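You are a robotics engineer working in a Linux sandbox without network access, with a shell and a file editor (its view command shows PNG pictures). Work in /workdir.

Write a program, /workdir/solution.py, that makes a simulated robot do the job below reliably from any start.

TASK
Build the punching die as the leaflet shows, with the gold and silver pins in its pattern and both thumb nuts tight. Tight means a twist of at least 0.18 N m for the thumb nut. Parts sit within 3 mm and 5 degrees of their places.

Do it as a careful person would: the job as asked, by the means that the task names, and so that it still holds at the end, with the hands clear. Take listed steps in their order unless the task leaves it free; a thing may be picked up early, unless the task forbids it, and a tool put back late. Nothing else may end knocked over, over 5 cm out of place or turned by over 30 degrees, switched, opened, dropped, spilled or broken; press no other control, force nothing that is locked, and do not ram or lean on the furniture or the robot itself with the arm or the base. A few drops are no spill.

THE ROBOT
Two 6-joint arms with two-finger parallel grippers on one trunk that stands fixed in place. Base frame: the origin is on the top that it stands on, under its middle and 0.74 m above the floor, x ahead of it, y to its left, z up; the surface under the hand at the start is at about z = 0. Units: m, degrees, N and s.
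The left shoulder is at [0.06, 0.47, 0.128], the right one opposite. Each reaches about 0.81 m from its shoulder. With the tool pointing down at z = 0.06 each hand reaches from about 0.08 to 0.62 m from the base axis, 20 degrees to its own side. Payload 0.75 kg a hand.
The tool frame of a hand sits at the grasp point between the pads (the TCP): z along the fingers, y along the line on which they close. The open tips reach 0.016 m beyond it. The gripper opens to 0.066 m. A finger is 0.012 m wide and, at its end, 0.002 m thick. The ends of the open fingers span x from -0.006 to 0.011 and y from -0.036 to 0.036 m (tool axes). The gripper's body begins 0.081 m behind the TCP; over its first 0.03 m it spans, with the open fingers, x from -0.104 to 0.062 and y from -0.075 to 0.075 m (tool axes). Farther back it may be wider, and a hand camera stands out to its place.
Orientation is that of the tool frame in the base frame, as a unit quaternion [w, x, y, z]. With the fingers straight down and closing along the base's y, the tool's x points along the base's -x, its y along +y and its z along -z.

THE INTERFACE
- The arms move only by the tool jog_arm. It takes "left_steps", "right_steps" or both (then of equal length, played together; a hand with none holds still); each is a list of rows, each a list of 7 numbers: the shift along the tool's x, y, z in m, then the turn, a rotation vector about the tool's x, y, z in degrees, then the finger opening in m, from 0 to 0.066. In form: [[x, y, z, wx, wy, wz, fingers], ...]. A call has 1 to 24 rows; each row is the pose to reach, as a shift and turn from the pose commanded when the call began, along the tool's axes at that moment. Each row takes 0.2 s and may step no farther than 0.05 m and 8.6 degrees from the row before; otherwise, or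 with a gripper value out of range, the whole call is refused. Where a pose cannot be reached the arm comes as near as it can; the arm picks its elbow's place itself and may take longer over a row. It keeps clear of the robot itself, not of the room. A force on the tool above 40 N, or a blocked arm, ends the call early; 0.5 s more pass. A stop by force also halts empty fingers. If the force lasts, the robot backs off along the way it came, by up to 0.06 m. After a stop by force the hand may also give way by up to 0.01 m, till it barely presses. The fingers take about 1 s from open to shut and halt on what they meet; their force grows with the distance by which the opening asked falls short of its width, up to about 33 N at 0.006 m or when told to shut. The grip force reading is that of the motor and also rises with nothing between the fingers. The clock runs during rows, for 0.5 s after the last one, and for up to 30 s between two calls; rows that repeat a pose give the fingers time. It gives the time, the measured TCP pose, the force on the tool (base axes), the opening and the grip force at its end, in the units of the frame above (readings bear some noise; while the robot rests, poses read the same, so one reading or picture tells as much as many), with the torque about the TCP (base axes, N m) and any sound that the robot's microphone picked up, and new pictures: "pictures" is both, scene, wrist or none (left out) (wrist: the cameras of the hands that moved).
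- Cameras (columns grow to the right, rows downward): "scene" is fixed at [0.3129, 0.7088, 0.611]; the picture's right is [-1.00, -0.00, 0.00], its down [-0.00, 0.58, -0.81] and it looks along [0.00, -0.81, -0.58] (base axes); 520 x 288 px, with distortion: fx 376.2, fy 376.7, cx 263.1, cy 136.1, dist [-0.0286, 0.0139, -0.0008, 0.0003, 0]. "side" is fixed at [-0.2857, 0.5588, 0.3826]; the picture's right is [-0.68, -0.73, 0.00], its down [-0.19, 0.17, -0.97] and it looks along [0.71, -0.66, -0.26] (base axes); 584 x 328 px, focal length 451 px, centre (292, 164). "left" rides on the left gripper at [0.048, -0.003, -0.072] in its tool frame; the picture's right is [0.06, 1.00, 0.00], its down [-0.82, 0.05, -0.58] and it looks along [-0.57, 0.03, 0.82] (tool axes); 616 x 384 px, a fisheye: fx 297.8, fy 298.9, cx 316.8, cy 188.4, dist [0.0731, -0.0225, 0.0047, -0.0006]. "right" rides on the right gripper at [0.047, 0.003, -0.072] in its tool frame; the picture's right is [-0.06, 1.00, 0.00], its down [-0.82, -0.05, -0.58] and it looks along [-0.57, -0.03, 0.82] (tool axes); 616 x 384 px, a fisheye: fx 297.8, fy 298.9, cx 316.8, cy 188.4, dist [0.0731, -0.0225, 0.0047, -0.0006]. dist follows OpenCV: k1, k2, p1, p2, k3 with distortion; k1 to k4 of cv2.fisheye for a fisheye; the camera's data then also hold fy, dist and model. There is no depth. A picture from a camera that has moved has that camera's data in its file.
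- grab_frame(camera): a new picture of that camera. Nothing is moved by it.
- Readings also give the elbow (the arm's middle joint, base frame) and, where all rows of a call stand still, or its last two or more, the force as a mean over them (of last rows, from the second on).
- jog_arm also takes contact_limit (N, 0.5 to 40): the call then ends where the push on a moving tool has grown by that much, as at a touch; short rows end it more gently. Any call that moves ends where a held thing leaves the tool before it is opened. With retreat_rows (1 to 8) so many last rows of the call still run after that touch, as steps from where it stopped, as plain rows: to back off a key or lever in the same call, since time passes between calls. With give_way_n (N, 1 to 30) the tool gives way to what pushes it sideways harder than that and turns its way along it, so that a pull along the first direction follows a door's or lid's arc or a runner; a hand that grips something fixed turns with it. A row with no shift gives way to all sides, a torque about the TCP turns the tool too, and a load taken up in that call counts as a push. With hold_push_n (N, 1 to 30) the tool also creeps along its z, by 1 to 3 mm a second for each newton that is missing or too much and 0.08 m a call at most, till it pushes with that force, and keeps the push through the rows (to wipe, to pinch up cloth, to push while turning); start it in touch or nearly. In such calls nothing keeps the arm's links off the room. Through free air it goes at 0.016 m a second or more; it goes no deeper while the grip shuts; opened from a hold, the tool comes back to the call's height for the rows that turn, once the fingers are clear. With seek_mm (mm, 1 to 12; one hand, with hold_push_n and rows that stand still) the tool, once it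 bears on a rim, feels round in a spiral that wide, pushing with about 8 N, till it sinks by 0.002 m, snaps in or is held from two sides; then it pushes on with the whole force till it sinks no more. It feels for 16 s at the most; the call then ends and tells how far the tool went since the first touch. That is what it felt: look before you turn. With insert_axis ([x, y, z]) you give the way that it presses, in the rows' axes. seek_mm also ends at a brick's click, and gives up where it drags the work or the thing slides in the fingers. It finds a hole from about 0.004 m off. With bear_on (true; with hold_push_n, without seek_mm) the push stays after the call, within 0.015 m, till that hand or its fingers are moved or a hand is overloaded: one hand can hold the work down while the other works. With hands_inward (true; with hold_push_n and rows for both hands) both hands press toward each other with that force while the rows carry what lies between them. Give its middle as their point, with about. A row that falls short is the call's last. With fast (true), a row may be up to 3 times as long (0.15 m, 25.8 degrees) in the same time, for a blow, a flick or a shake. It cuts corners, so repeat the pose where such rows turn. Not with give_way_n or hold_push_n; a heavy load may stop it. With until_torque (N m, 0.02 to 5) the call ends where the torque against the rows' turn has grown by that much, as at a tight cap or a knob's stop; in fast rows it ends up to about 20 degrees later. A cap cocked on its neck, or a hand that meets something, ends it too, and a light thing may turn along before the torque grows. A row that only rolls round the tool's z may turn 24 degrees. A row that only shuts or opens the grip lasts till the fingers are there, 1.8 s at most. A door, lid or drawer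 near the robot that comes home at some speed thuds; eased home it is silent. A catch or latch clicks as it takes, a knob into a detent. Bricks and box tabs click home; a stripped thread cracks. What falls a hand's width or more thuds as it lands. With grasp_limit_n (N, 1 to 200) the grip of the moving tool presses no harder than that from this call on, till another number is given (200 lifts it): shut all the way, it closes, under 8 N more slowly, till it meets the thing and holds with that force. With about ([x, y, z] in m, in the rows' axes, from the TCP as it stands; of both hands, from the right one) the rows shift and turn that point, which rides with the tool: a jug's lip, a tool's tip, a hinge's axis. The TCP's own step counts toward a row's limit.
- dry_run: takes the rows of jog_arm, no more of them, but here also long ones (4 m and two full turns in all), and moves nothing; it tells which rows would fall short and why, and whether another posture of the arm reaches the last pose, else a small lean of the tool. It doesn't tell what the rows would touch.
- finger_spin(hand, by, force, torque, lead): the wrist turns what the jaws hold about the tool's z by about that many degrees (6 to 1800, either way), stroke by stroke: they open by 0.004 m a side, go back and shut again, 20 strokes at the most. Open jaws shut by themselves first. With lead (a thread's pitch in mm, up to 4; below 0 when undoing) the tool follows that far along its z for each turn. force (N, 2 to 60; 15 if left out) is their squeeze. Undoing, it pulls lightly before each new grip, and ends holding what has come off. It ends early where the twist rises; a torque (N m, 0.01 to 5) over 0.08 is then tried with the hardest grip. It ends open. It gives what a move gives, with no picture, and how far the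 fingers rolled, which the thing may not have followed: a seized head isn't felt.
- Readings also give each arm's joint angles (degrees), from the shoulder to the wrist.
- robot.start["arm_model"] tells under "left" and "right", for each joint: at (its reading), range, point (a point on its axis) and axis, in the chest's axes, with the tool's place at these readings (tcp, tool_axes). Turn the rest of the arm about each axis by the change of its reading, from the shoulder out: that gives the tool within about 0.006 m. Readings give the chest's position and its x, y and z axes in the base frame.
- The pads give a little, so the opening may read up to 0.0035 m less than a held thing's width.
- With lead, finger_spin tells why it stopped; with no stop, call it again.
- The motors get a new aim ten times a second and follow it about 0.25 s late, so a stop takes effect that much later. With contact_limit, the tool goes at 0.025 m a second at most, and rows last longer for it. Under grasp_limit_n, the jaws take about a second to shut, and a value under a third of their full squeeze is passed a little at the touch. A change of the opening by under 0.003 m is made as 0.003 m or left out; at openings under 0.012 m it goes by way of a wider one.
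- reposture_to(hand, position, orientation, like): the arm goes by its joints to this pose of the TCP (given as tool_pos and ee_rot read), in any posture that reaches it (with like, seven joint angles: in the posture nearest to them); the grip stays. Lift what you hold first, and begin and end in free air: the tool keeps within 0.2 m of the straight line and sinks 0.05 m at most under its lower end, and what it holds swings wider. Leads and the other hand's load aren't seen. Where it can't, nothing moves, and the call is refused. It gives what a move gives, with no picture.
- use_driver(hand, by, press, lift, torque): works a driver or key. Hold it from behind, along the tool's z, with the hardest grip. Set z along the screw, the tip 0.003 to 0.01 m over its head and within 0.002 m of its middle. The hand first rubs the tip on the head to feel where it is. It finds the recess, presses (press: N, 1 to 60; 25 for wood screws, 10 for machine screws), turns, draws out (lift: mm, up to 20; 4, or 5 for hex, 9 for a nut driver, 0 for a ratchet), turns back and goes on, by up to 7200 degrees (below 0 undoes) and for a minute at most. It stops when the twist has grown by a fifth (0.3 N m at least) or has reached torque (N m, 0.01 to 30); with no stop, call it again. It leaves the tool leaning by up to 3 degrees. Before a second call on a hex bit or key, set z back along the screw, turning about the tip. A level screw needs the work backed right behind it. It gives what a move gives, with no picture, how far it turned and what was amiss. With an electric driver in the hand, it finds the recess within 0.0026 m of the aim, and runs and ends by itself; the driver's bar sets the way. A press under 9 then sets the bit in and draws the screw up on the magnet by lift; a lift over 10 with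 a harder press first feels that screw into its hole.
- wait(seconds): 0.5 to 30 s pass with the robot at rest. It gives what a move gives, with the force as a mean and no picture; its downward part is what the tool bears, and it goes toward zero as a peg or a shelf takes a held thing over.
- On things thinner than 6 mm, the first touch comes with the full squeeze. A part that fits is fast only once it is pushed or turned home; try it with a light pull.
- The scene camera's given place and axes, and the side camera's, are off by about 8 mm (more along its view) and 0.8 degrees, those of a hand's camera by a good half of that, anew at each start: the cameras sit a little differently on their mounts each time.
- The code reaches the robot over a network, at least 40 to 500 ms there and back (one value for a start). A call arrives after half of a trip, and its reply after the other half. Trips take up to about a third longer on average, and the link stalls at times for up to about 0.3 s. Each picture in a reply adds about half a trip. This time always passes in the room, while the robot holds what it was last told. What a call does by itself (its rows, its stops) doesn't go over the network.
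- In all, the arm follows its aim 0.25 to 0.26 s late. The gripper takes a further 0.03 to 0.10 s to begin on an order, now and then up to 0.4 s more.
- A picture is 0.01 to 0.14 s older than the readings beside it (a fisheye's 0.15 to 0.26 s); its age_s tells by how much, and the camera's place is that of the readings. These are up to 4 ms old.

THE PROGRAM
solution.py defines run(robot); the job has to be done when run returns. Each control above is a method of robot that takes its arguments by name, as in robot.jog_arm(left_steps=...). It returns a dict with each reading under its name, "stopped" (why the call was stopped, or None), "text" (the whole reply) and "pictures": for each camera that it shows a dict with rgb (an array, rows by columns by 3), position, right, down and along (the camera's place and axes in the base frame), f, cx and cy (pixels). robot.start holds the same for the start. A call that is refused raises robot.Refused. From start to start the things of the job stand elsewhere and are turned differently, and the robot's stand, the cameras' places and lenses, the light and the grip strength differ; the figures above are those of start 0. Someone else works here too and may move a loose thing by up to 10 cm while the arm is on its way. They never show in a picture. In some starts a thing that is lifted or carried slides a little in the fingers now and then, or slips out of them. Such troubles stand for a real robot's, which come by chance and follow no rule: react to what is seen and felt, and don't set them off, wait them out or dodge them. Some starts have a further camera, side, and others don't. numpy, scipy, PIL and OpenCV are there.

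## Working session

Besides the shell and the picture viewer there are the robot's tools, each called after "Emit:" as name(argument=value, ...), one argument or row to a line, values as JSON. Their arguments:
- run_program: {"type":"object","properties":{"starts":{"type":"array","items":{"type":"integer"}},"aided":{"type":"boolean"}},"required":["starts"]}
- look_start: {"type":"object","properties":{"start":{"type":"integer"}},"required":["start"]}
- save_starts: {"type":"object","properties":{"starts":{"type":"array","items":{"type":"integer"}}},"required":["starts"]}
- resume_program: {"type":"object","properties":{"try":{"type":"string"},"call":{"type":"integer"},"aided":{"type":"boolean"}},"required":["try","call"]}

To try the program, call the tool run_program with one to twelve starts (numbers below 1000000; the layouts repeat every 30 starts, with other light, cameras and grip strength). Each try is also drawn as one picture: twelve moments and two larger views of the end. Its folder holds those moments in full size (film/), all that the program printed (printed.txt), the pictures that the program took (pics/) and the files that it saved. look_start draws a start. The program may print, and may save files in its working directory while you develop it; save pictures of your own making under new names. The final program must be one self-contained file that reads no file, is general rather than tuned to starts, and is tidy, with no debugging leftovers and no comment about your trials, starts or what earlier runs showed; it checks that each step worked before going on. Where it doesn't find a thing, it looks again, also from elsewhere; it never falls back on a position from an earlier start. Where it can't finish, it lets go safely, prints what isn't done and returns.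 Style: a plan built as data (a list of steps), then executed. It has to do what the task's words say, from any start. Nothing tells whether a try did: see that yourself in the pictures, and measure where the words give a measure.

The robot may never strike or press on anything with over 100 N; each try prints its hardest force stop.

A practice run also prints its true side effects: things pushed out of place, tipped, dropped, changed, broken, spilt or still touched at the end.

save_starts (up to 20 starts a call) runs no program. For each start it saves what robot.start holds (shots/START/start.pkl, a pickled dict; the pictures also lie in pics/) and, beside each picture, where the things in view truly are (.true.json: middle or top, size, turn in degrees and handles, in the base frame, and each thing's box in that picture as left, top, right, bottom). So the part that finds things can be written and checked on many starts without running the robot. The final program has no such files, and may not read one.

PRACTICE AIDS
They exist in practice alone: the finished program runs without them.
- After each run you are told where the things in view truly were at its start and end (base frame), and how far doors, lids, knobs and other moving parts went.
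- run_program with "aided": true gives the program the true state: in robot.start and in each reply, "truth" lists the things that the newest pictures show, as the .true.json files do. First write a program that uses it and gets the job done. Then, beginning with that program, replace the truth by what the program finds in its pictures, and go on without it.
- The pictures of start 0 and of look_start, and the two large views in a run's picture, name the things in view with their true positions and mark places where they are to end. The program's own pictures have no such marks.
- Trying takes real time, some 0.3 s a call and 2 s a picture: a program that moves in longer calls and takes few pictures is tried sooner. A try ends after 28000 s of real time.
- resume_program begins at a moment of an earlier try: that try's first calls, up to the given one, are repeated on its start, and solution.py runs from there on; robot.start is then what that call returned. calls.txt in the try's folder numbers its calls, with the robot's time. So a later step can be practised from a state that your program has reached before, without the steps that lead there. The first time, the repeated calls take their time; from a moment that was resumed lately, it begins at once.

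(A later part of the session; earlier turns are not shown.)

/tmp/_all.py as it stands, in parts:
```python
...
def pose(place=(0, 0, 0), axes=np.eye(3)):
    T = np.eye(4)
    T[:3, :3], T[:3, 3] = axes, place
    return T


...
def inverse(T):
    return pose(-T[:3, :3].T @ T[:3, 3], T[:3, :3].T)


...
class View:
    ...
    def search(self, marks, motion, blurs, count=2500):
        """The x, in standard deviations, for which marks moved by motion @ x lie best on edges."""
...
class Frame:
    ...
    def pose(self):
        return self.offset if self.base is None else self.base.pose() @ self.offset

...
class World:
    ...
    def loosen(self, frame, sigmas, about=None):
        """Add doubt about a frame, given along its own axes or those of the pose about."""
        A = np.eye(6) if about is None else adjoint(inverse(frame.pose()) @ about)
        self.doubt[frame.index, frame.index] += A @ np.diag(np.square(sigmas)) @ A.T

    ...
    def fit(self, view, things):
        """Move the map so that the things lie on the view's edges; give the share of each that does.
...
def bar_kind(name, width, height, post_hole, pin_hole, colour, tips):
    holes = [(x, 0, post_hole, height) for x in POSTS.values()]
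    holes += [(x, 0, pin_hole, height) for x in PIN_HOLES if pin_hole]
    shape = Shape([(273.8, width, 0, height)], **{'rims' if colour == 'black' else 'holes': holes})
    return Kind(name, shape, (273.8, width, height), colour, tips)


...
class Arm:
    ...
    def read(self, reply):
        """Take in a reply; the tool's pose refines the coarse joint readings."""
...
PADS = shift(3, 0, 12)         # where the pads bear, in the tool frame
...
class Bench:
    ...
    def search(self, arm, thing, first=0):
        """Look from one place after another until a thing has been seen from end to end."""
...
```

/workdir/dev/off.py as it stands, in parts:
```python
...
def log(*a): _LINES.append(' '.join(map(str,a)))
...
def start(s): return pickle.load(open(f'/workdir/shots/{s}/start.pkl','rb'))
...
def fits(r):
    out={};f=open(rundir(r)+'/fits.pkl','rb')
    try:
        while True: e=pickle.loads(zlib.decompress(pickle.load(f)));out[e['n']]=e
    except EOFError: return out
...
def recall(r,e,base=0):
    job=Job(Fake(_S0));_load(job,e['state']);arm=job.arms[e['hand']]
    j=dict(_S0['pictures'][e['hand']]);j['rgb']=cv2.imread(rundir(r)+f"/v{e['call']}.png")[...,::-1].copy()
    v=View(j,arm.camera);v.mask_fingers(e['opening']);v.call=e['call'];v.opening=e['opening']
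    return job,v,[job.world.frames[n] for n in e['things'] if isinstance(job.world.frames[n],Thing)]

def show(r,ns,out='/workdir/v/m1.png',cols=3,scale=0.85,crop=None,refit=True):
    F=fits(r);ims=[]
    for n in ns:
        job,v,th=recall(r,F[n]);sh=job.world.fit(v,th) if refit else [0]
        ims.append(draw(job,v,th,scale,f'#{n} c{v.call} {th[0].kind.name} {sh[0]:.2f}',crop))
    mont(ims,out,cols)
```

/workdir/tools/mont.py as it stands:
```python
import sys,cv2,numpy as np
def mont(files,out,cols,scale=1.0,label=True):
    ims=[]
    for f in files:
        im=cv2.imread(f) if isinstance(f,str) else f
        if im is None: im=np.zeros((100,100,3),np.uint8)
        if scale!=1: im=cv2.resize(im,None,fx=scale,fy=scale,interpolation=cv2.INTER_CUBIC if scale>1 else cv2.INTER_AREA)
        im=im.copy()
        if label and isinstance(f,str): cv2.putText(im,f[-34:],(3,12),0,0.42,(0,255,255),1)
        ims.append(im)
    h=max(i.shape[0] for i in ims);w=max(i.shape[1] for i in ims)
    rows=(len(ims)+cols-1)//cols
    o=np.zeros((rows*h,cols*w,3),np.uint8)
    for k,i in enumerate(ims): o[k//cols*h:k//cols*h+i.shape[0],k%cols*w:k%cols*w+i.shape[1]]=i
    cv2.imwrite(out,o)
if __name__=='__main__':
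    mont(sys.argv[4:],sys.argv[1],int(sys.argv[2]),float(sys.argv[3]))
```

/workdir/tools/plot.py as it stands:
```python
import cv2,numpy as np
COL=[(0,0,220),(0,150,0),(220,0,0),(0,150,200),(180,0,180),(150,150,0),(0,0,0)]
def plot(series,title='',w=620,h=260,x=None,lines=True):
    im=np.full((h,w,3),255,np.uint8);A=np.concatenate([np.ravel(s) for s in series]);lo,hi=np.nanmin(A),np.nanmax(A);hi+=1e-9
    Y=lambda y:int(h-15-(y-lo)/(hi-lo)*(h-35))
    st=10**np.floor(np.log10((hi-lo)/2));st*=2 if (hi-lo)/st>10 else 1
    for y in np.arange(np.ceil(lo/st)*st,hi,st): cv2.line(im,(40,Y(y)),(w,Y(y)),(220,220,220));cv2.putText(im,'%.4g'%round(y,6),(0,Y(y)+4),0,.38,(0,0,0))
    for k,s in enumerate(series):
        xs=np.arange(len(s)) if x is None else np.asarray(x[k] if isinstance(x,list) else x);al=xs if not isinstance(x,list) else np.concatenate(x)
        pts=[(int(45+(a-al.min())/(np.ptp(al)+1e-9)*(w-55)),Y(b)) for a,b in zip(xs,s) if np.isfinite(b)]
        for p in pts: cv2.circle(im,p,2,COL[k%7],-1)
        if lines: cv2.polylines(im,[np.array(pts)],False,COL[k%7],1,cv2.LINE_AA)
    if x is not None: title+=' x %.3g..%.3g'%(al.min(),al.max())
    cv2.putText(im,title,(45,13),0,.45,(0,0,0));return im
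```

```bash
cd /workdir && cat src/c_map.py src/z_dev.py; cat dev/off.py
```

```text
# ---------------------------------------------------------------- the map

class Frame:
    """A pose relative to a base frame (None is the table), with six uncertain numbers."""

    def __init__(self, world, base, offset):
        self.base, self.offset, self.index = base, offset, world.enrol(self)

    def pose(self):
        return self.offset if self.base is None else self.base.pose() @ self.offset

    def nudge(self, x):
        self.offset = self.offset @ twist(x)

    def sway(self):
        """Twist, in the table's frame, per unit of each of the six numbers."""
        return adjoint(self.pose())

    def rides_on(self, other):
        return self is other or (self.base is not None and self.base.rides_on(other))


class Joints(Frame):
    """An arm's tool; its six numbers are the errors of the joint readings."""

    def __init__(self, world, shoulder):
        super().__init__(world, None, np.zeros(6))
        self.shoulder, self.angles = np.array(shoulder, float), np.zeros(6)

    def pose(self):
        return chain(self.shoulder, self.angles + self.offset)[0]

    def nudge(self, x):
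        self.offset = self.offset + x

    def sway(self):
        return chain(self.shoulder, self.angles + self.offset)[1]


class Thing(Frame):
    """A body of some kind, with its origin under its middle."""

    def __init__(self, world, kind, base=None, offset=shift()):
        super().__init__(world, base, offset)
        self.kind, self.known, self.fallen = kind, False, False
        world.things.append(self)


class Marks:
    """The edge points of some things that a view should show, and how the map moves them."""

    def __init__(self, world, view, things):
        camera, hand = view.camera.pose(), view.camera.base
        to_camera, camera_sway, found = inverse(camera), world.sway(view.camera), []
        blockers = [(t.kind.shape, inverse(t.pose())) for t in world.things if t.known or t in things]
        for number, thing in enumerate(things):
            T = thing.pose()
            points, steps, dark = thing.kind.shape.outline(carry(inverse(T), camera[:3, 3]))
            points, steps = carry(T, points), steps @ T[:3, :3].T
            seen = np.flatnonzero(view.shows(view.pixels(points), not thing.rides_on(hand)))
            for shape, to_shape in blockers:
                seen = seen[~shape.hides(carry(to_shape, points[seen]), carry(to_shape, camera[:3, 3]))]
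            points, steps = points[seen], steps[seen]
            pixel = view.project(carry(to_camera, points))
            by_shift = np.stack([view.project(carry(to_camera, points + axis * 0.01)) - pixel
                                 for axis in np.eye(3)], 2) * 100
            by_twist = np.concatenate([by_shift, np.cross(points[:, None], by_shift) * DEG], 2)
            found.append((pixel, np.einsum('nij,nj->ni', by_shift, steps), dark[seen],
                          by_twist @ (world.sway(thing) - camera_sway), np.full(len(seen), number)))
        self.pixel, step, self.dark, self.motion, self.owner = (np.concatenate(c) for c in zip(*found))
        length = np.linalg.norm(step, axis=1) + 1e-9
        self.normal = step[:, ::-1] * (-1, 1) / length[:, None]
        self.weight = np.minimum(length / 3, 1) * np.where(self.dark, 2, 1)

    def thin(self, count):
        keep = slice(None, None, len(self.pixel) // count + 1)
        for name, values in vars(self).items():
            setattr(self, name, values[keep])
        return self


class World:
    """Where everything is and how well that is known: a Kalman filter fed with edges."""

    def __init__(self):
        self.frames, self.things, self.doubt = [], [], np.zeros((0, 0))

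    def enrol(self, frame):
        self.frames.append(frame)
        self.doubt = np.pad(self.doubt, (0, 6))
        return slice(len(self.doubt) - 6, len(self.doubt))

    def sway(self, frame):
        sway = np.zeros((6, len(self.doubt)))
        while frame is not None:
            sway[:, frame.index], frame = frame.sway(), frame.base
        return sway

    def nudge(self, x):
        for frame in self.frames:
            if x[frame.index].any():
                frame.nudge(x[frame.index])

    def save(self):
        return [(f.base, f.offset) for f in self.frames], self.doubt.copy()

    def restore(self, saved):
        for frame, (base, offset) in zip(self.frames, saved[0]):
            frame.base, frame.offset = base, offset
        self.doubt = saved[1].copy()

    def fade(self, frame, keep):
        self.doubt[frame.index] *= keep
        self.doubt[:, frame.index] *= keep

    def loosen(self, frame, sigmas, about=None):
        """Add doubt about a frame, given along its own axes or those of the pose about."""
        A = np.eye(6) if about is None else adjoint(inverse(frame.pose()) @ about)
        self.doubt[frame.index, frame.index] += A @ np.diag(np.square(sigmas)) @ A.T

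    def put(self, thing, base, T, sigmas, about=None):
        """Say that a thing is at T and from now on moves with base."""
        thing.base, thing.offset, thing.known = base, T if base is None else inverse(base.pose()) @ T, True
        self.fade(thing, 0)
        self.loosen(thing, sigmas, about)

    def root(self):
        values, vectors = np.linalg.eigh(self.doubt)
        return vectors[:, values > 1e-9] * np.sqrt(values[values > 1e-9])

    def anchor(self, view, thing, sigma):
        """Take it that a thing shows within sigma pixels of where the map has it."""
        motion = Marks(self, view, [thing]).motion
        rows = motion.reshape(-1, len(self.doubt)) @ (root := self.root())
        certainty = np.eye(root.shape[1]) + rows.T @ rows * 2 / (max(len(motion), 1) * sigma ** 2)
        self.doubt = root @ np.linalg.solve(certainty, root.T)

    def fit(self, view, things):
        """Move the map so that the things lie on the view's edges; give the share of each that does.

        The others ride on the first, so they vouch for it where they cover it up.
        """
        root = self.root()
        total = np.zeros(root.shape[1])
        for scale in (1.2, 0.25):
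            marks = Marks(self, view, things).thin(450)
            if len(marks.pixel) < 12:
                return np.zeros(len(things))
            motion = marks.motion @ root * scale
            _, sizes, ways = np.linalg.svd(motion.reshape(-1, len(total)), full_matrices=False)
            sizes /= np.sqrt(len(motion))
            if sizes[0] > 1:
                ways = ways[sizes > 0.4][:10]
                blurs = [b for b in (16, 12, 8, 8, 4, 4, 2, 2) if b <= max(sizes[0] * 0.7, 2)]
                step = view.search(marks, motion @ ways.T, blurs) @ ways * scale
                self.nudge(root @ step)
                total += step
        for reach in (4, 3, 2, 2):
            marks = Marks(self, view, things)
            if len(marks.pixel) < 12:
                return np.zeros(len(things))
            miss, strength = view.nearest_edges(marks, reach)
            rows, step = np.einsum('ni,nij->nj', marks.normal, marks.motion) @ root, 0 * total
            for _ in range(3):
                left = miss - rows @ step
                weight = marks.weight * np.minimum(strength / 10, 1) / (1 + (left * 2.5 / reach) ** 2) ** 2
                certainty = np.eye(len(total)) + rows.T @ (rows * weight[:, None])
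                step = np.linalg.solve(certainty, rows.T @ (weight * miss) - total)
            self.nudge(root @ step)
            total += step
        self.doubt = root @ np.linalg.solve(certainty, root.T)
        hit = (np.abs(miss - rows @ step) < 0.9) * np.clip(strength / 2 - 0.5, 0, 1) * marks.weight
        self.last = marks, hit, total  #D
        hits, full = (np.bincount(marks.owner * 2 + marks.dark, w, 2 * len(things)).reshape(-1, 2)
                      for w in (hit, marks.weight))
        shares = np.minimum(hits[:, 0] / (full[:, 0] + 2), (hits[:, 1] + 8) / (full[:, 1] + 8) + 0.1)
        shares[0] = max(shares[0], np.average(shares, weights=full.sum(1)))
        return shares


# ---------------------------------------------------------------- finding things by colour

# Log ratios red : green and blue : green, counted from those of the table; glare makes them paler.
HUES = {'table': [(0, 0)], 'grey': [(0.14, 0.15)], 'wood': [(0.4, -0.18), (0.24, -0.05)],
        'blue': [(-0.22, 0.55), (-0.05, 0.4)], 'red': [(1.1, 0.1)]}
CELL = 2
CELLS = np.moveaxis(np.mgrid[60:640:CELL, -580:500:CELL], 0, -1)


def colour_map(view, height):
    """For each colour, how much each cell of the work area has it (-1 to 1; 0 where unseen)."""
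    pixels = view.pixels(np.dstack([CELLS, np.full(CELLS.shape[:2], height)]))
    eye = view.camera.pose()[:3, 3]
    seen = view.shows(pixels) & (np.linalg.norm(CELLS - eye[:2], axis=2) < 1.2 * eye[2])
    if seen.sum() < 100:
        return None
    red, green, blue = np.moveaxis(np.log(view.sample(pixels, cv2.blur(view.image, (2, 2))) + 6), -1, 0)
    tone, clipped = np.dstack([red - green, blue - green]), np.log(261) - green[..., None]
    greenness = -tone[seen].sum(1)
    table = np.median(tone[seen][greenness >= np.median(greenness)], 0)

    def likeness(hue):
        lost = np.maximum(table + hue - clipped, 0)
        return 1 / (((table + hue - lost - tone) ** 2 + 0.1 * lost ** 2).sum(2) + 0.002) ** 2

    like = {name: sum(map(likeness, hues)) for name, hues in HUES.items()}
    total = sum(like.values())
    share = {name: value / total for name, value in like.items()}
    bare = share['table'] * seen
    brightness = green - cv2.blur(green * bare, (61, 61)) / (cv2.blur(bare, (61, 61)) + 1e-6)
    share['black'] = (1 - share['wood'] - share['blue'] - bare / 2) * np.clip(0.4 - brightness * 3, 0, 1)
    share['light'] = np.clip(share['grey'] * 2, 0, 1) * np.clip(0.6 + brightness * 3, 0, 1)
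    return {name: ((2 * value - 1) * seen).astype(np.float32) for name, value in share.items()}


def candidates(view, kind, height, count):
    """Poses at which a patch of the kind's size and colour lies in the view, best first."""
    colours = colour_map(view, height + kind.height)
    if colours is None:
        return []
    half = int(kind.length / 2 + 14) // CELL + 4
    x, y = (np.indices((2 * half + 1,) * 2) - half) * CELL
    yaws, scores = np.arange(-90, 90, 3 if kind.length > 50 else 180), []
    for yaw in yaws * DEG:
        along, across = x * np.cos(yaw) + y * np.sin(yaw), y * np.cos(yaw) - x * np.sin(yaw)
        outside = np.maximum(np.abs(along) - kind.length / 2, np.abs(across) - kind.width / 2)
        inner, border = outside < 0, (outside > 2) & (outside < 14)
        pattern = (inner / inner.sum() - border / border.sum()).astype(np.float32)
        scores.append(cv2.filter2D(colours[kind.colour], -1, pattern, borderType=cv2.BORDER_CONSTANT))
    best, best_yaw, poses = np.max(scores, 0), yaws[np.argmax(scores, 0)], []
    while len(poses) < count and best.max() > 0.5:
        cell = np.unravel_index(best.argmax(), best.shape)
        poses.append(flat(*CELLS[cell], height, best_yaw[cell]))
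        taken = carry(inverse(poses[-1]), np.dstack([CELLS, 0 * best]))
        best[(np.abs(taken[..., :2]) < (kind.length * 0.7, kind.width * 0.7)).all(2)] = 0
    return poses




# ======== development harness (not part of the final program)
import pickle, traceback, base64, zlib, time, os
np.set_printoptions(precision=2, suppress=True, linewidth=200)
Kind.__repr__ = lambda s: s.name
_TRUE = []
MOVES = []; _LOG = []; _N = [0]; _ROBOT = [None]
def log(*a):
    a = [round(float(x), 2) if isinstance(x, (float, np.floating)) else x for x in a]
    a = [x.ravel() if isinstance(x, np.ndarray) else x for x in a]
    with open('log.txt', 'a') as f: print(f'[{_ROBOT[0].count if _ROBOT[0] else 0}]', *a, file=f)
class _Counted:
    def __init__(s, robot, count): s.r = robot; s.count = count; s.start = robot.start; s.Refused = robot.Refused; s.last = robot.start
    def __getattr__(s, name):
        f = getattr(s.r, name)
        def call(**kw):
            s.count += 1; s.last = f(**kw)
            extra = [l for l in s.last['text'].split('\n') if l and not l.startswith(('left_', 'right_', 'chest', 'time', 'left joints', 'right joints'))]
            if extra or name not in ('jog_arm', 'reposture_to'): log('TEXT', name, {k: v for k, v in kw.items() if 'steps' not in k}, extra, s.last['stopped'])
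            if 'truth' in s.last and kw.get('pictures', 'none') != 'none':
                with open('truth.pkl', 'ab') as g: pickle.dump((s.count, s.last['truth']), g)
            return s.last
        return call
def _state(job):
    plain = (int, float, bool, str, np.ndarray, type(None), np.floating, np.bool_, tuple)
    fr = job.world.frames; kinds = {id(v): k for k, v in globals().items() if isinstance(v, Kind)}
    def enc(v):
        if isinstance(v, Frame): return ('F', fr.index(v))
        if isinstance(v, Kind): return ('K', kinds.get(id(v)))
        if isinstance(v, plain): return ('V', v)
    def attrs(o): return {k: enc(v) for k, v in vars(o).items() if enc(v)}
    return dict(frames=[attrs(f) for f in fr], arms={k: attrs(a) for k, a in job.arms.items()}, job=attrs(job), doubt=job.world.doubt.astype(np.float64))
def _load(job, st):
    fr = job.world.frames
    while len(fr) < len(st['frames']): Frame(job.world, None, shift())
    def dec(e): return fr[e[1]] if e[0] == 'F' else globals().get(e[1] or '') if e[0] == 'K' else e[1]
    for o, a in [*zip(fr, st['frames']), *((job.arms[k], a) for k, a in st['arms'].items()), (job, st['job'])]:
        for k, e in a.items(): setattr(o, k, dec(e))
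    job.world.doubt = st['doubt']
def snap(job, view, things):
    _N[0] += 1
    if _ROBOT[0] is None: return
    st = _state(job)
    if not os.path.exists(f'v{view.call}.png'): cv2.imwrite(f'v{view.call}.png', view.image[..., ::-1].astype(np.uint8))
    with open('fits.pkl', 'ab') as f: pickle.dump(zlib.compress(pickle.dumps(dict(n=_N[0], call=view.call, opening=view.opening, hand=[k for k, a in job.arms.items() if a.camera is view.camera][0], things=[job.world.frames.index(t) for t in things], state=st)), 1), f)
def overlay(job, view, things, shares, saved):
    ch = ''
    if hasattr(job.world, 'last'):
        ch = f'prior {np.linalg.norm(job.world.last[2]):.1f} n {len(job.world.last[1])}'
    log(f' fit#{_N[0]}', ' '.join(f'{t.kind.name[:6]}:{s:.2f}' for t, s in zip(things, shares) if s > 0 or t is things[0]), ch)
RESUME = None
LAST = None
def run(robot):
    first, count, st = RESUME if RESUME else (0, 0, None)
    robot = _ROBOT[0] = _Counted(robot, count)
    job = Job(robot); t0 = time.time()
    if st:
        _load(job, pickle.loads(zlib.decompress(base64.b64decode(st))))
    try:
        if first < 0:
            number, step = -1, ()
            return experiment(job, robot)
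        for number, step in list(enumerate(PLAN))[first:LAST]:
            with open('checks.pkl', 'ab') as f: pickle.dump((number, robot.count, base64.b64encode(zlib.compress(pickle.dumps(_state(job))))), f)
            log('STEP', number, *step, 't', robot.last['time_s'], 'real', time.time() - t0, time.strftime('%X'))
            mishaps = (Trouble, robot.Refused, np.linalg.LinAlgError)
            if mishap := job.carry_out(step, mishaps):
                print('GAVE UP at', number, describe(step), robot.count); job.give_up(mishaps); return
        for t in job.one.values(): log('MAP', t.kind, untwist(t.pose())[[0, 1, 5]])
        print('all steps done', robot.count, robot.last['time_s'])
    except Exception as e:
        log(traceback.format_exc()); print('failed at', number, *step[:3], repr(e))
    finally:
        pickle.dump(MOVES, open('moves.pkl', 'wb'))
import sys,os,glob;sys.path.insert(0,'/workdir/tools')
os.system('/workdir/build.py -o' if 0 else 'true')
_src=''.join(open(f).read() for f in sorted(glob.glob('/workdir/src/*.py')));open('/tmp/_all.py','w').write(_src)
exec(compile(_src,'/tmp/_all.py','exec'))
from mont import mont
from plot import plot
from truth import truth
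import json
_LINES=[]
def log(*a): _LINES.append(' '.join(map(str,a)))
class Fake:
    count=0
    def __init__(s,start): s.start=start
    def jog_arm(s,**k): return s.start
def start(s): return pickle.load(open(f'/workdir/shots/{s}/start.pkl','rb'))
def draw(job,view,things,scale=2,txt='',crop=None):
    im=cv2.resize(view.image[...,::-1].astype(np.uint8),None,fx=scale,fy=scale,interpolation=cv2.INTER_CUBIC)
    m=Marks(job.world,view,things)
    if len(m.pixel):
        d,st=view.nearest_edges(m,2)
        for u,a,b in zip(m.pixel,d,st): cv2.circle(im,tuple(np.round(((u+0.5)*scale-0.5)*16).astype(int).tolist()),int(7*scale**.7),(0,255,0) if abs(a)<.9 and b>2 else (255,0,255),-1,cv2.LINE_AA,4)
    if crop: im=im[int(crop[1]*scale):int(crop[3]*scale),int(crop[0]*scale):int(crop[2]*scale)].copy()
    cv2.putText(im,txt,(3,14),0,.5,(0,255,255),1)
    return im
def rundir(r): r=str(r).split('/')+['*'];return glob.glob(f'/workdir/runs/{int(r[0]):03d}_start{r[1]}')[0]
def fits(r):
    out={};f=open(rundir(r)+'/fits.pkl','rb')
    try:
        while True: e=pickle.loads(zlib.decompress(pickle.load(f)));out[e['n']]=e
    except EOFError: return out
_S0=start(0)
def recall(r,e,base=0):
    job=Job(Fake(_S0));_load(job,e['state']);arm=job.arms[e['hand']]
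    j=dict(_S0['pictures'][e['hand']]);j['rgb']=cv2.imread(rundir(r)+f"/v{e['call']}.png")[...,::-1].copy()
    v=View(j,arm.camera);v.mask_fingers(e['opening']);v.call=e['call'];v.opening=e['opening']
    return job,v,[job.world.frames[n] for n in e['things'] if isinstance(job.world.frames[n],Thing)]

def show(r,ns,out='/workdir/v/m1.png',cols=3,scale=0.85,crop=None,refit=True):
    F=fits(r);ims=[]
    for n in ns:
        job,v,th=recall(r,F[n]);sh=job.world.fit(v,th) if refit else [0]
        ims.append(draw(job,v,th,scale,f'#{n} c{v.call} {th[0].kind.name} {sh[0]:.2f}',crop))
    mont(ims,out,cols)
```

```bash
cd /workdir && cat tools/ctx.sh; ls runs | tail -20; for s in 2 5 6 7; do echo "== $s"; awk '/STEP 24 /,/STEP 25 /' runs/027_start$s/log.txt | grep -E "held|dipped|thread|pick|worked|mounted|closed|grip" | cut -c1-150; done
```

```text
#!/bin/bash
# ctx.sh RUN START FROMCALL TOCALL
d=$(ls -d /workdir/runs/$(printf %03d $1)_start$2)
awk -v a=$3 -v b=$4 '{n=substr($1,2)+0; if($1 ~ /^\[[0-9]+\]$/ && n>=a && n<=b) print}' $d/log.txt | grep -v "   step" | { [ -n "$5" ] && cat || grep -v '   aim'; } | tr -s ' ' | sed -e "s/; the commanded pose is now the measured one//g" -e "s/TEXT jog_arm.*/TEXT/" -e 's/\.\([0-9][0-9]\)[0-9]\+/.\1/g' | cut -c1-${W:-190}
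022_start6
022_start7
022_start8
022_start9
023_start8
024_start8
025_start11
026_start11
027_start1
027_start11
027_start12
027_start13
027_start2
027_start5
027_start6
027_start7
027_start8
027_start9
028_start9
029_start9
== 2
[508] pick pressure bar
[517] closed in [ 1.03 -0.45  0.41  0.08  0.23  0.05]
[518] grip 23.5
[520]   held [-0.97  0.04 -1.29] [-0.08  0.08  0.1  -0.08  0.01 -0.01] w 23.5
[520] thread pressure bar
[523]   held [-0.41 -0.09 -2.  ] [ 0.56 -0.1  -1.22  0.55 -0.16 -0.19] w 23.5
[530]   held [ 0.2  -0.16 -1.72] [ 0.61 -0.06  0.83  0.61 -0.09 -0.27] w 23.5
[530] dipped 0 [ 0.27  0.44 -0.78  0.27  0.06 -0.14]
[532]   held [ 0.73 -0.1  -2.21] [ 0.53  0.12 -0.31  0.53  0.   -0.66] w 23.5
[538]   held [ 0.98 -0.17 -1.86] [ 0.23 -0.01  1.54  0.26 -0.13 -0.83] w 23.5
[538] dipped 1 [-0.99  0.17 -5.12 -0.99  0.14 -4.69]
[543]   held [ 1.13 -0.17 -1.78] [ 0.16  0.08 -1.32  0.13 -0.08  1.48] w 23.5
[543] worked 81 [0 0] [-0.08 77.07  0.01 73.49]
[546] mounted 0.81 [ 0.03 -0.28 -1.24  0.   -0.02 -0.01]
== 5
[522] pick pressure bar
[532] closed in [ 1.33 -0.75  0.86  0.44  0.47 -0.11]
[533] grip 23.5
[535]   held [-1.55  0.01 -2.03] [-0.13 -0.04 -0.29 -0.13  0.08  0.13] w 23.5
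[535] thread pressure bar
[538]   held [-1.47 -0.17 -2.66] [ 0.08  0.34 -1.43  0.08 -0.68  0.15] w 23.5
[544]   held [-1.26 -0.2  -2.32] [ 0.21 -0.16 -0.44  0.21  0.09  1.12] w 23.5
[544] dipped 0 [ 0.03  0.29  0.23  0.03  0.54 -0.18]
[546]   held [-1.3  -0.2  -2.73] [-0.04  0.06 -0.62 -0.04 -0.06 -0.2 ] w 23.5
[553]   held [-1.15 -0.22 -2.54] [ 0.14 -0.11 -0.39  0.15  0.05  0.77] w 23.5
[553] dipped 1 [-0.55  0.78 -0.53 -0.54  0.87 -0.88]
[555]   held [-1.2  -0.21 -2.94] [-0.05  0.09 -0.45 -0.05 -0.07 -0.35] w 23.5
[561]   held [-1.01 -0.25 -2.8 ] [ 0.19 -0.05 -0.45  0.21 -0.03  0.72] w 23.5
[561] dipped 2 [-0.94  0.12 -0.37 -0.94  0.17 -0.5 ]
[563]   held [-0.95 -0.25 -3.15] [ 0.05  0.09 -0.61  0.06 -0.09 -0.08] w 23.5
[581]   held [-0.81 -0.29 -3.07] [ 0.14 -0.17  0.07  0.14  0.09  0.08] w 23.5
[581] dipped 3 [ 1.17  0.03  0.11  1.17  0.36 -0.1 ]
[583]   held [-0.73 -0.25 -3.42] [ 0.08  0.16 -0.45  0.08 -0.06 -0.24] w 23.5
[589]   held [-0.72 -0.29 -3.26] [ 0.02 -0.16  0.75 -0.01  0.07 -0.44] w 23.5
[589] dipped 4 [ 0.4   1.23 -0.58  0.4   0.98 -0.74]
[591]   held [-0.77 -0.28 -3.58] [-0.05  0.17 -0.44 -0.04 -0.15 -0.19] w 23.5
[602]   held [-0.72 -0.29 -3.43] [ 0.04 -0.15  0.06  0.05  0.13  0.23] w 23.5
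[602] dipped 5 [-0.58 -0.13 -0.64 -0.58 -0.21 -0.56]
[604]   held [-0.67 -0.29 -3.81] [ 0.06  0.17  0.04  0.05 -0.17 -0.8 ] w 23.5
[611]   held [-0.39 -0.34 -3.67] [ 0.28  0.1   0.96  0.27 -0.2  -0.68] w 23.5
[611] dipped 6 [-2.69 -1.19 -8.27 -2.68  0.22 -7.06]
[616]   held [-0.31 -0.29 -3.48] [ 0.08  0.23 -0.35  0.09 -0.12  0.74] w 23.5
[616] worked 81 [0 0] [ 0.57 74.69 -1.3  74.  ]
[619] mounted 0.73 [-0.03  0.13  0.   -0.    0.    0.  ]
== 6
[532] pick pressure bar
[545] closed in [ 0.29  0.56  0.72  0.33 -0.35 -0.03]
[546] grip 23.4
[548]   held [ 0.04 -0.05 -1.5 ] [-0.08 -0.2  -0.26 -0.08  0.1   0.95] w 23.4
[548] thread pressure bar
[551]   held [ 0.08 -0.14 -1.49] [ 0.04  0.39  0.02  0.04 -0.55 -0.01] w 23.4
[568]   held [ 0.1  -0.1  -1.58] [ 0.02 -0.22 -1.35  0.02  0.31  1.18] w 23.4
[568] dipped 0 [ 1.19 -0.34  0.08  1.19  0.15 -0.59]
[570]   held [ 0.02 -0.12 -1.49] [-0.07  0.16 -0.14 -0.08 -0.21  0.31] w 23.4
[578]   held [ 0.04 -0.1  -1.6 ] [ 0.01 -0.21  0.43  0.02  0.26 -0.65] w 23.4
[578] dipped 1 [ 2.26  0.37 -4.2   2.26  0.38 -4.95]
[583]   held [-0.03 -0.1  -1.61] [-0.07 -0.14 -0.01 -0.07  0.12 -0.  ] w 23.4
[583] worked 81 [0 0] [ 0.29 73.73  0.23 74.87]
[586] mounted 0.73 [ 0.09  0.01 -0.58  0.   -0.02 -0.02]
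== 7
[505] pick pressure bar
[514] closed in [ 1.03  0.08 -0.27  0.03  0.18 -0.26]
[515] grip 23.5
[517]   held [-1.25 -0.05 -0.7 ] [-0.3  -0.17 -0.07 -0.3   0.09  0.12] w 23.5
[517] thread pressure bar
[520]   held [-0.96 -0.19 -1.36] [ 0.29  0.21 -1.25  0.29 -0.5  -0.07] w 23.5
[527]   held [-0.71 -0.29 -1.03] [ 0.25 -0.26  0.53  0.25  0.07  0.13] w 23.5
[527] dipped 0 [ 0.18  0.05 -0.55  0.18 -0.62 -0.99]
[529]   held [-0.64 -0.24 -1.39] [ 0.06  0.16 -0.5   0.06 -0.06 -0.21] w 23.5
[536]   held [-0.48 -0.31 -1.1 ] [ 0.17 -0.24  0.49  0.17  0.09  0.08] w 23.5
[536] dipped 1 [-1.66  1.3  -1.3  -1.66  0.95 -1.21]
[538]   held [-0.43 -0.29 -1.32] [ 0.05  0.09 -0.22  0.05 -0.05 -0.21] w 23.5
[548]   held [-0.34 -0.33 -1.07] [ 0.09 -0.16 -0.36  0.09  0.09  0.86] w 23.5
[548] dipped 2 [-3.21 -0.08 -6.62 -3.21 -0.25 -8.18]
[553]   held [-0.32 -0.32 -0.97] [ 0.02 -0.03  0.23  0.02  0.05 -0.02] w 23.5
[553] worked 81 [0 0] [ 0.22 74.43  0.25 74.22]
[556] mounted 0.94 [-0.01 -0.27 -2.31  0.    0.01 -0.04]
```

```bash
cd /workdir && cat tools/truth.py; python3 - <<'E'
import json,glob
for f in sorted(glob.glob('/workdir/shots/5/pics/*.true.json'))[:2]:
    d=json.load(open(f))
    for t in (d if isinstance(d,list) else d.get('things',d)):
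        if 'bar' in str(t.get('name','')) or 'carrier' in str(t.get('name','')): print(t)
E
W=200 tools/ctx.sh 27 5 520 545 | grep -E "fit#|closed|held"
```

```text
import json,glob,pickle,numpy as np
def truth(s):
    T=[]
    for f in glob.glob(f'/workdir/shots/{s}/pics/000_*.true.json'):
        for t in json.load(open(f))['things']:
            if not any(u['name']==t['name'] and np.allclose(u.get('centre'),t.get('centre')) for u in T): T.append(t)
    return T
if __name__=='__main__':
    names=set();keys=set()
    for s in range(30):
        T=truth(s)
        d=pickle.load(open(f'shots/{s}/start.pkl','rb'))
        for t in T: names.add(t['name']);keys|=set(t)
        pins=sorted([t for t in T if 'pin' in t['name'] and 'punch' in t['name']],key=lambda t:-t['centre'][1])
        g=lambda n:[(t['centre'],t['yaw']) for t in T if t['name']==n]
        print(s,''.join(t['name'][0].upper() for t in pins),pins[0]['centre'][:2],pins[-1]['centre'][:2],pins[0]['yaw'],'G',g('guide bar'),'C',g('pin carrier'),'P',g('pressure bar'))
        print('     sp',g('brass spacer'),'nut',g('thumb nut'), list(d['pictures']), d['pictures']['left']['rgb'].shape,d['pictures']['left']['f'],d['pictures']['left'].get('model'))
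    print(names,keys)
{'name': 'guide bar', 'centre': [0.296, -0.259, 0.019], 'size': [0.274, 0.03, 0.014], 'yaw': -22.0, 'tilt': 0, 'foot_top_z': [0.012, 0.026]}
{'name': 'pin carrier', 'centre': [0.256, -0.36, 0.016], 'size': [0.274, 0.026, 0.008], 'yaw': -22.0, 'tilt': 0, 'foot_top_z': [0.012, 0.02]}
{'name': 'pressure bar', 'centre': [0.275, -0.31, 0.016], 'size': [0.274, 0.024, 0.008], 'yaw': -22.0, 'tilt': 0, 'foot_top_z': [0.012, 0.02]}
{'name': 'guide bar', 'centre': [0.296, -0.259, 0.019], 'size': [0.274, 0.03, 0.014], 'yaw': -22.0, 'tilt': 0, 'foot_top_z': [0.012, 0.026], 'box': [97, -129, 209, 161]}
{'name': 'pin carrier', 'centre': [0.256, -0.36, 0.016], 'size': [0.274, 0.026, 0.008], 'yaw': -22.0, 'tilt': 0, 'foot_top_z': [0.012, 0.02], 'box': [-13, -148, 162, 150]}
{'name': 'pressure bar', 'centre': [0.275, -0.31, 0.016], 'size': [0.274, 0.024, 0.008], 'yaw': -22.0, 'tilt': 0, 'foot_top_z': [0.012, 0.02], 'box': [39, -137, 181, 153]}
[522] fit#150 die:0.96 guide :0.18 pin ca:0.92 gold p:0.84 silver:0.69 gold p:0.90 gold p:0.77 silver:0.73 silver:0.83 prior 1.5 n 411
[526] fit#151 pressu:0.98 prior 2.2 n 112
[528] fit#152 pressu:0.96 prior 1.2 n 107
[532] fit#153 pressu:0.92 prior 1.7 n 112
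[532] closed in [ 1.33 -0.75 0.86 0.44 0.47 -0.11]
[535] fit#154 pressu:0.96 prior 0.3 n 112
[535] held [-1.55 0.01 -2.03] [-0.13 -0.04 -0.29 -0.13 0.08 0.13] w 23.5
[538] fit#155 die:0.95 guide :0.93 pin ca:0.93 silver:0.68 gold p:0.62 silver:0.54 prior 1.5 n 314
[538] fit#156 pressu:0.86 prior 1.5 n 112
[538] held [-1.47 -0.17 -2.66] [ 0.08 0.34 -1.43 0.08 -0.68 0.15] w 23.5
[544] fit#157 pressu:0.86 prior 1.0 n 112
[544] held [-1.26 -0.2 -2.32] [ 0.21 -0.16 -0.44 0.21 0.09 1.12] w 23.5
```

```bash
cd /workdir && cat > /tmp/t1.py <<'E'
exec(open('/workdir/dev/off.py').read())
show('27/5',[151,152,153,154,156,157],cols=2,scale=1.2)
E
python3 /tmp/t1.py
```

```text
(no output)
```

View /workdir/v/m1.png

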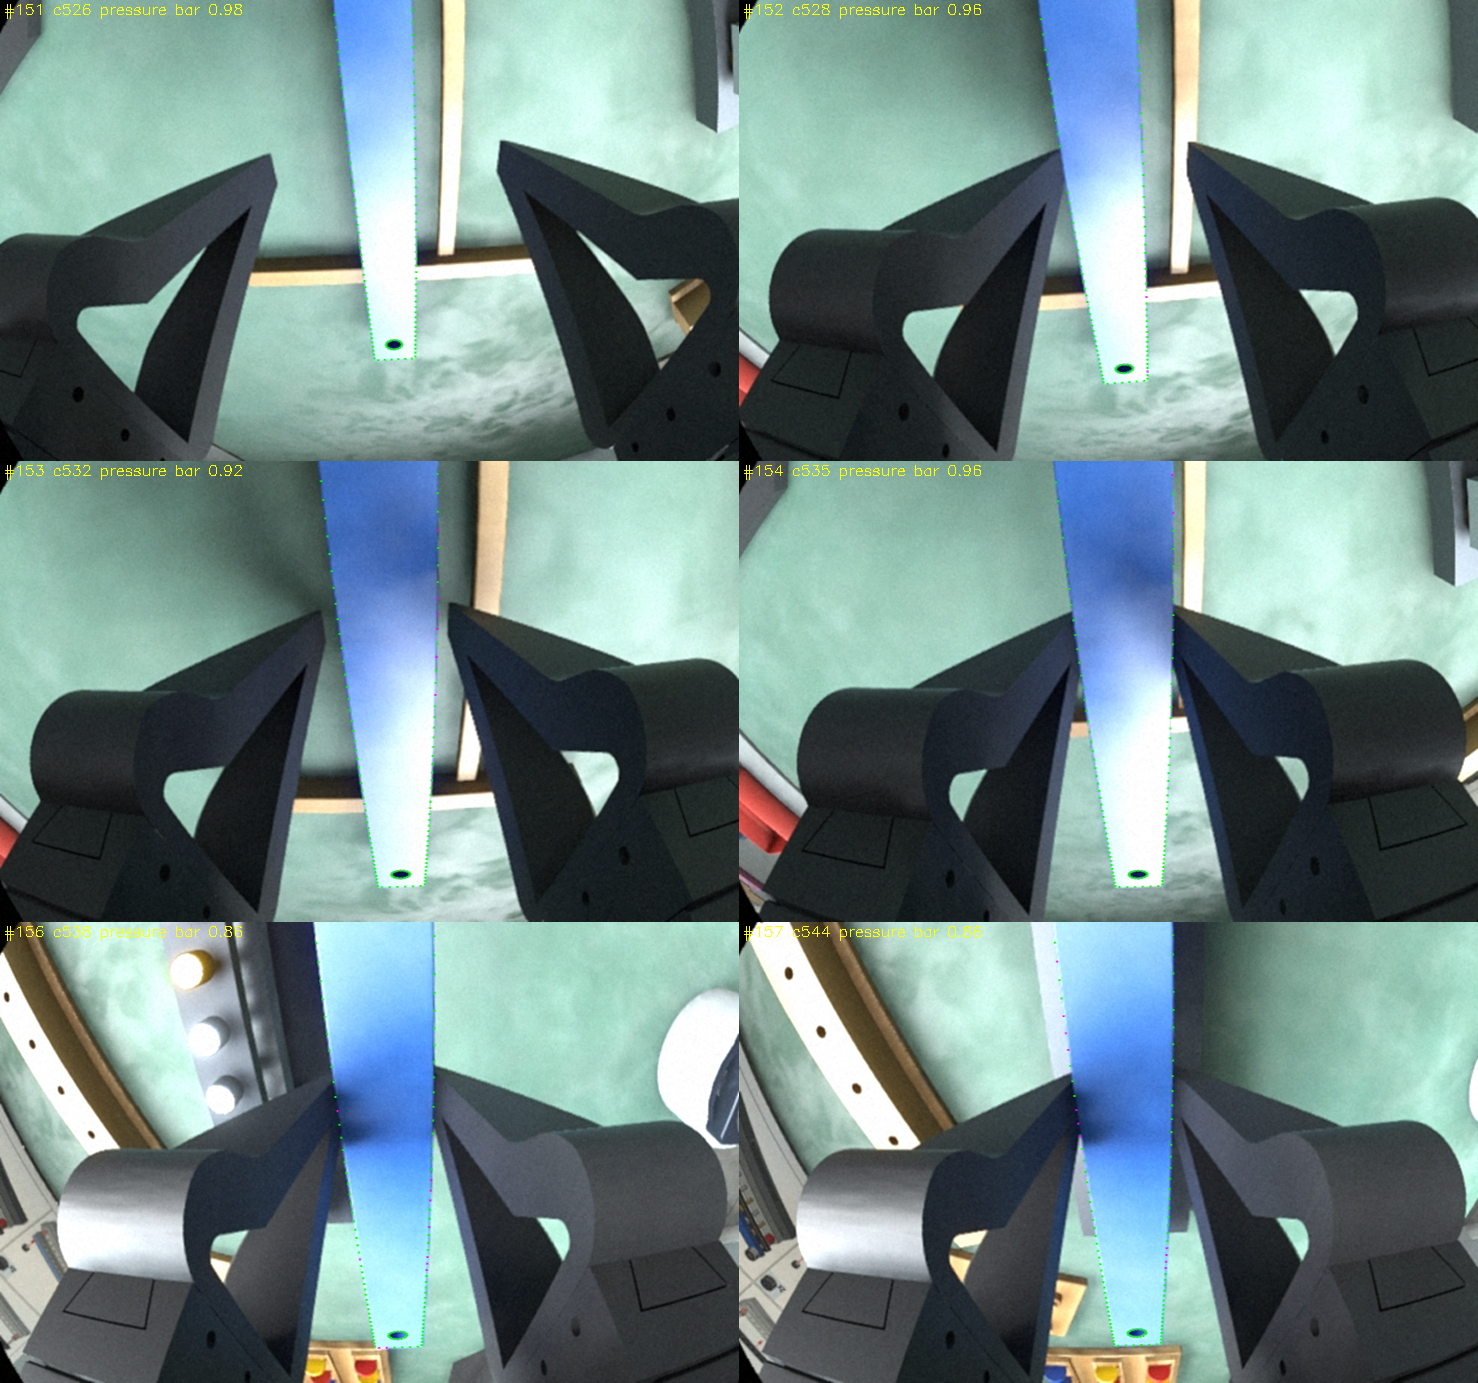

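```bash
cd /workdir && cat > /tmp/t1.py <<'E'
exec(open('/workdir/dev/off.py').read())
import re
for r in sorted(glob.glob('/workdir/runs/027_start*')+glob.glob('/workdir/runs/022_start*')):
    L=open(r+'/log.txt').read().split('\n')
    key=os.path.basename(r).replace('_start','/')
    ns=[]
    for i,l in enumerate(L):
        if ' worked ' in l:
            for j in range(i,i-6,-1):
                m=re.search(r'fit#(\d+) (pressu|guide|pin ca)',L[j])
                if m: ns.append((int(m.group(1)),m.group(2)));break
    if not ns: continue
    F=fits(key)
    for n,nm in ns:
        if nm!='pressu': continue
        out=[]
        for w in (23.6,23.8,24.0,24.2):
            K=bar_kind('pressure bar', w, 8, 4.5, 0, 'blue', -5)
            job,v,th=recall(key,F[n]);th[0].kind=K;arm=job.arms[F[n]['hand']]
            for it in range(3):
                job.world.loosen(th[0],(3,0.2,3,0.3,1.5,0.2),arm.hand.pose()@PADS)
                sh=job.world.fit(v,th)
            T=inverse(job.die.pose())@th[0].pose()
            d=(inverse(arm.hand.pose())[:3,:3]@(th[0].pose()[:3,3]-job.die.pose()[:3,3]))
            d=arm.hand.pose()[:3,:3].T@np.r_[(th[0].pose()[:2,3]-job.die.pose()[:2,3]),0]
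            out.append(f'{d[0]:5.1f} z{T[2,3]:5.1f} {sh[0]:.2f}')
        print(key,n,' | '.join(out))
E
python3 /tmp/t1.py
```

```text
027/1 174   2.2 z 76.1 0.87 |   0.8 z 75.5 0.85 |  -0.4 z 74.8 0.87 |  -1.3 z 74.1 0.87
027/11 177   1.2 z 78.8 0.93 |  -0.2 z 78.3 0.90 |  -1.7 z 77.9 0.94 |  -2.9 z 77.3 0.97
027/11 178   2.2 z 77.3 0.88 |   0.7 z 77.0 0.78 |  -0.4 z 76.3 0.74 |  -2.3 z 75.7 0.87
027/12 162   2.3 z 76.0 0.76 |   0.9 z 75.5 0.85 |  -0.3 z 74.8 0.85 |  -1.3 z 74.3 0.97
027/13 168   1.4 z 76.1 0.64 |   0.0 z 75.6 0.64 |  -1.9 z 75.0 0.95 |  -3.3 z 74.5 0.95
027/2 166   3.3 z 77.1 0.86 |   2.2 z 76.4 0.86 |   1.1 z 75.8 0.86 |  -0.1 z 75.2 0.86
027/5 176   3.7 z 75.6 0.80 |   3.1 z 74.8 0.80 |   2.0 z 74.2 0.80 |   0.9 z 73.3 0.79
027/6 164   1.0 z 76.2 0.85 |  -0.4 z 75.5 0.85 |  -1.7 z 74.9 0.89 |  -2.6 z 74.4 0.92
027/7 165   1.5 z 76.4 0.85 |   0.3 z 75.7 0.85 |  -1.2 z 75.0 0.95 |  -3.2 z 74.3 0.97
027/8 165   3.3 z 77.2 0.88 |   2.4 z 76.6 0.88 |   1.0 z 76.1 0.87 |  -0.1 z 75.4 0.93
```

```bash
cd /workdir && python3 - <<'E'
import pickle
d=pickle.load(open('shots/9/start.pkl','rb'))
for k,v in d['arm_model'].items():
    if isinstance(v,dict):
        for kk,vv in v.items(): print(k,kk,vv)
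E
cat dev/dry.py; ls exp
```

```text
left at [51.03, 13.45, 0.0, 67.26, 0.08, 100.0, 50.92]
left range [[-175.0, 175.0], [-104.0, 70.0], [0.0, 0.0], [2.0, 178.0], [-175.0, 175.0], [-105.0, 126.0], [-175.0, 175.0]]
left point [[0.06, 0.47, -0.048], [0.06, 0.47, 0.0], [0.06, 0.47, 0.0], [0.1403, 0.3707, 0.278], [0.2644, 0.2172, 0.3102], [0.3265, 0.1405, 0.3264], [0.3256, 0.1414, 0.2216]]
left axis [[0.0, 0.0, -1.0], [0.7775, 0.6289, 0.0], [0.0, 0.0, 0.0], [0.7775, 0.6289, 0.0], [-0.6206, 0.7673, -0.1614], [0.7777, 0.6287, -0.0014], [0.0089, -0.0089, 0.9999]]
left slides [False, False, False, False, False, False, False]
left tcp [0.3248, 0.1423, 0.1266]
left tool_axes [[-1.0, 0.0014, 0.0082], [0.0015, 1.0, 0.0088], [-0.0081, 0.0089, -0.9999]]
right at [53.22, 25.43, 0.0, 50.57, 0.04, 104.88, 53.13]
right range [[-175.0, 175.0], [-104.0, 70.0], [0.0, 0.0], [2.0, 178.0], [-175.0, 175.0], [-105.0, 126.0], [-175.0, 175.0]]
right point [[0.06, -0.47, -0.048], [0.06, -0.47, 0.0], [0.06, -0.47, 0.0], [0.1693, -0.3237, 0.2454], [0.2855, -0.1683, 0.2938], [0.3436, -0.0906, 0.318], [0.3426, -0.0918, 0.2133]]
right axis [[0.0, 0.0, 1.0], [-0.8009, 0.5987, 0.0], [0.0, 0.0, 0.0], [-0.8009, 0.5987, 0.0], [0.581, 0.7771, 0.242], [-0.801, 0.5986, 0.0007], [-0.0097, -0.0118, -0.9999]]
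right slides [False, False, False, False, False, False, False]
right tcp [0.3418, -0.093, 0.1183]
right tool_axes [[-1.0, -0.0008, 0.0089], [-0.0009, 0.9999, -0.0118], [-0.0089, -0.0118, -0.9999]]
"""kinematic dry run without vision: code paths, reach, clearance"""
exec(open('/workdir/dev/off.py').read())
LAY=pickle.load(open('/workdir/dev/layouts.pkl','rb'))
class Refused(Exception): pass
class Kin:
    Refused=Refused
    def __init__(s,n):
        s.start=start(n);s.count=0;j=Job(Fake(s.start));s.q={h:a.joints.angles.copy() for h,a in j.arms.items()};s.sh={h:a.joints.shoulder for h,a in j.arms.items()}
        s.cmd={h:chain(s.sh[h],s.q[h])[0] for h in s.q};a=j.arms['left'];s.leads=np.array([-a.sag-a.drag,-a.sag+a.drag]);s.w={h:66 for h in s.q};s.t=0;s.pics=0;s.path=[]
    def go(s,h,T):
        a=joint_angles(s.sh[h],T);s.cmd[h]=T
        if a is None: return False
        s.q[h]=np.clip(s.q[h],a-s.leads[1],a-s.leads[0]);s.path.append((h,s.q[h],s.w[h],s.count));return True
    def reply(s,text=''):
        s.count+=1;s.t+=.8;r=dict(stopped=None,text=text,time_s=s.t,pictures=s.start['pictures'])
        for h,side in(('left',1),('right',-1)):
            T=chain(s.sh[h],s.q[h])[0];r[h+'_tool_pos']=T[:3,3]/1000;r[h+'_ee_rot']=np.roll(Rotation.from_matrix(T[:3,:3]).as_quat(),1)
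            r[h+'_joint angles']=np.insert(s.q[h]*(-side,1,1,-side,1,-side),2,0);r[h+'_grip_width']=s.w[h]/1000;r[h+'_ft_force']=[0,0,0];r[h+'_moment']=[0,0,0]
        if hasattr(s,'job'):
            for h,a in s.job.arms.items():
                n=[t for t in s.job.riders(s.job.die) if t.kind is NUT and t.offset[0,3]*a.side>0]
                if n and s.w[h]<30: r[h+'_moment']=[0,0,float(np.interp(n[0].offset[2,3],(82,82.3,82.6),(.4,.19,.04)))+(.12*(n[0].offset[2,3]<82.3))]
        s.last=r
        return r
    def reposture_to(s,hand,position,orientation,**k):
        s.go(hand,pose(np.array(position)*1000,Rotation.from_quat(np.roll(orientation,-1)).as_matrix()));return s.reply()
    def finger_spin(s,hand,by,**k):
        s.w[hand]=35;r=s.reply(f'fingers rolled: {by}');n=[t for t in s.job.riders(s.job.die) if t.kind is NUT and t.offset[0,3]*s.job.arms[hand].side>0][0];r['stopped']='the twist rose' if n.offset[2,3]-by/360*1.25<83 else None;return r
    def wait(s,**k): return s.reply()
    def jog_arm(s,left_steps=None,right_steps=None,pictures='none',**k):
        s.pics+=pictures!='none'
        for h,rows in(('left',left_steps),('right',right_steps)):
            if rows is None: continue
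            assert 1<=len(rows)<=24;o=s.cmd[h];prev=np.eye(4)
            for r in rows:
                M=twist(np.r_[np.array(r[:3])*1000,r[3:6]]);d=untwist(inverse(prev)@M);prev=M;s.t+=.2
                assert np.linalg.norm(d[:3])<=50 and (np.linalg.norm(d[3:])<=8.6 or (np.abs(d[:5]).max()<1e-6 and abs(d[5])<=24)) and 0<=r[6]<=.066,(d,r)
                if not s.go(h,o@M): return s.reply('out of reach')
                if r[6]>0: s.w[h]=r[6]*1000
                else:
                    a=s.job.arms[h];p=carry(chain(s.sh[h],s.q[h])[0],[(3,0,12)])
                    t=min([t for t in s.job.world.things if t.kind.tips],key=lambda t:t.kind.shape.distance(carry(inverse(t.pose()),p)));s.w[h]=t.kind.width-1
        return s.reply()
def dry(n,verbose=False):
    r=Kin(n);job=r.job=Job(r);rng=np.random.default_rng(n);L=dict(LAY[n]);L['die']=flat(298+rng.normal()*8,-24+rng.normal()*8,0,90+rng.normal()*3);_LINES.clear()
    job.world.fit=lambda v,th:np.full(len(th),.9)
    def spot(view,thing):
        job.world.put(thing,None,L[thing.kind.name],ON_TABLE)
        for m in [thing,*job.riders(thing)]: m.known=True
        return True
    job.spot=spot
    def sort_pins():
        for i in(0,3,6,7): job.riders(job.rack)[i].kind=SILVER_PIN
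        for p in job.riders(job.rack): p.offset[2,3]=6
    job.sort_pins=sort_pins
    try:
        for k,step in enumerate(PLAN): job.part=None;getattr(job,step[0])(*step[1:])
        res='ok'
    except Trouble as e: res=f'FAIL {k} {step[:3]} {e}'
    return res,r,job
if __name__=='__main__':
    for n in map(int,sys.argv[1:]) if sys.argv[1:] else range(30):
        res,r,job=dry(n)
        cs=[(round(float(l.split()[2]),1),round(float(l.split()[1]),1),m[:20]) for l,m in zip(_LINES,_LINES[1:]) if l.startswith('choose') and m.startswith(('pick','thread'))]
        print(n,res,r.count,r.pics,round(r.t),sorted(cs)[:2],max(cs,key=lambda c:c[1]))
ledge.py
mast.py
moved.py
nut.py
nut2.py
```

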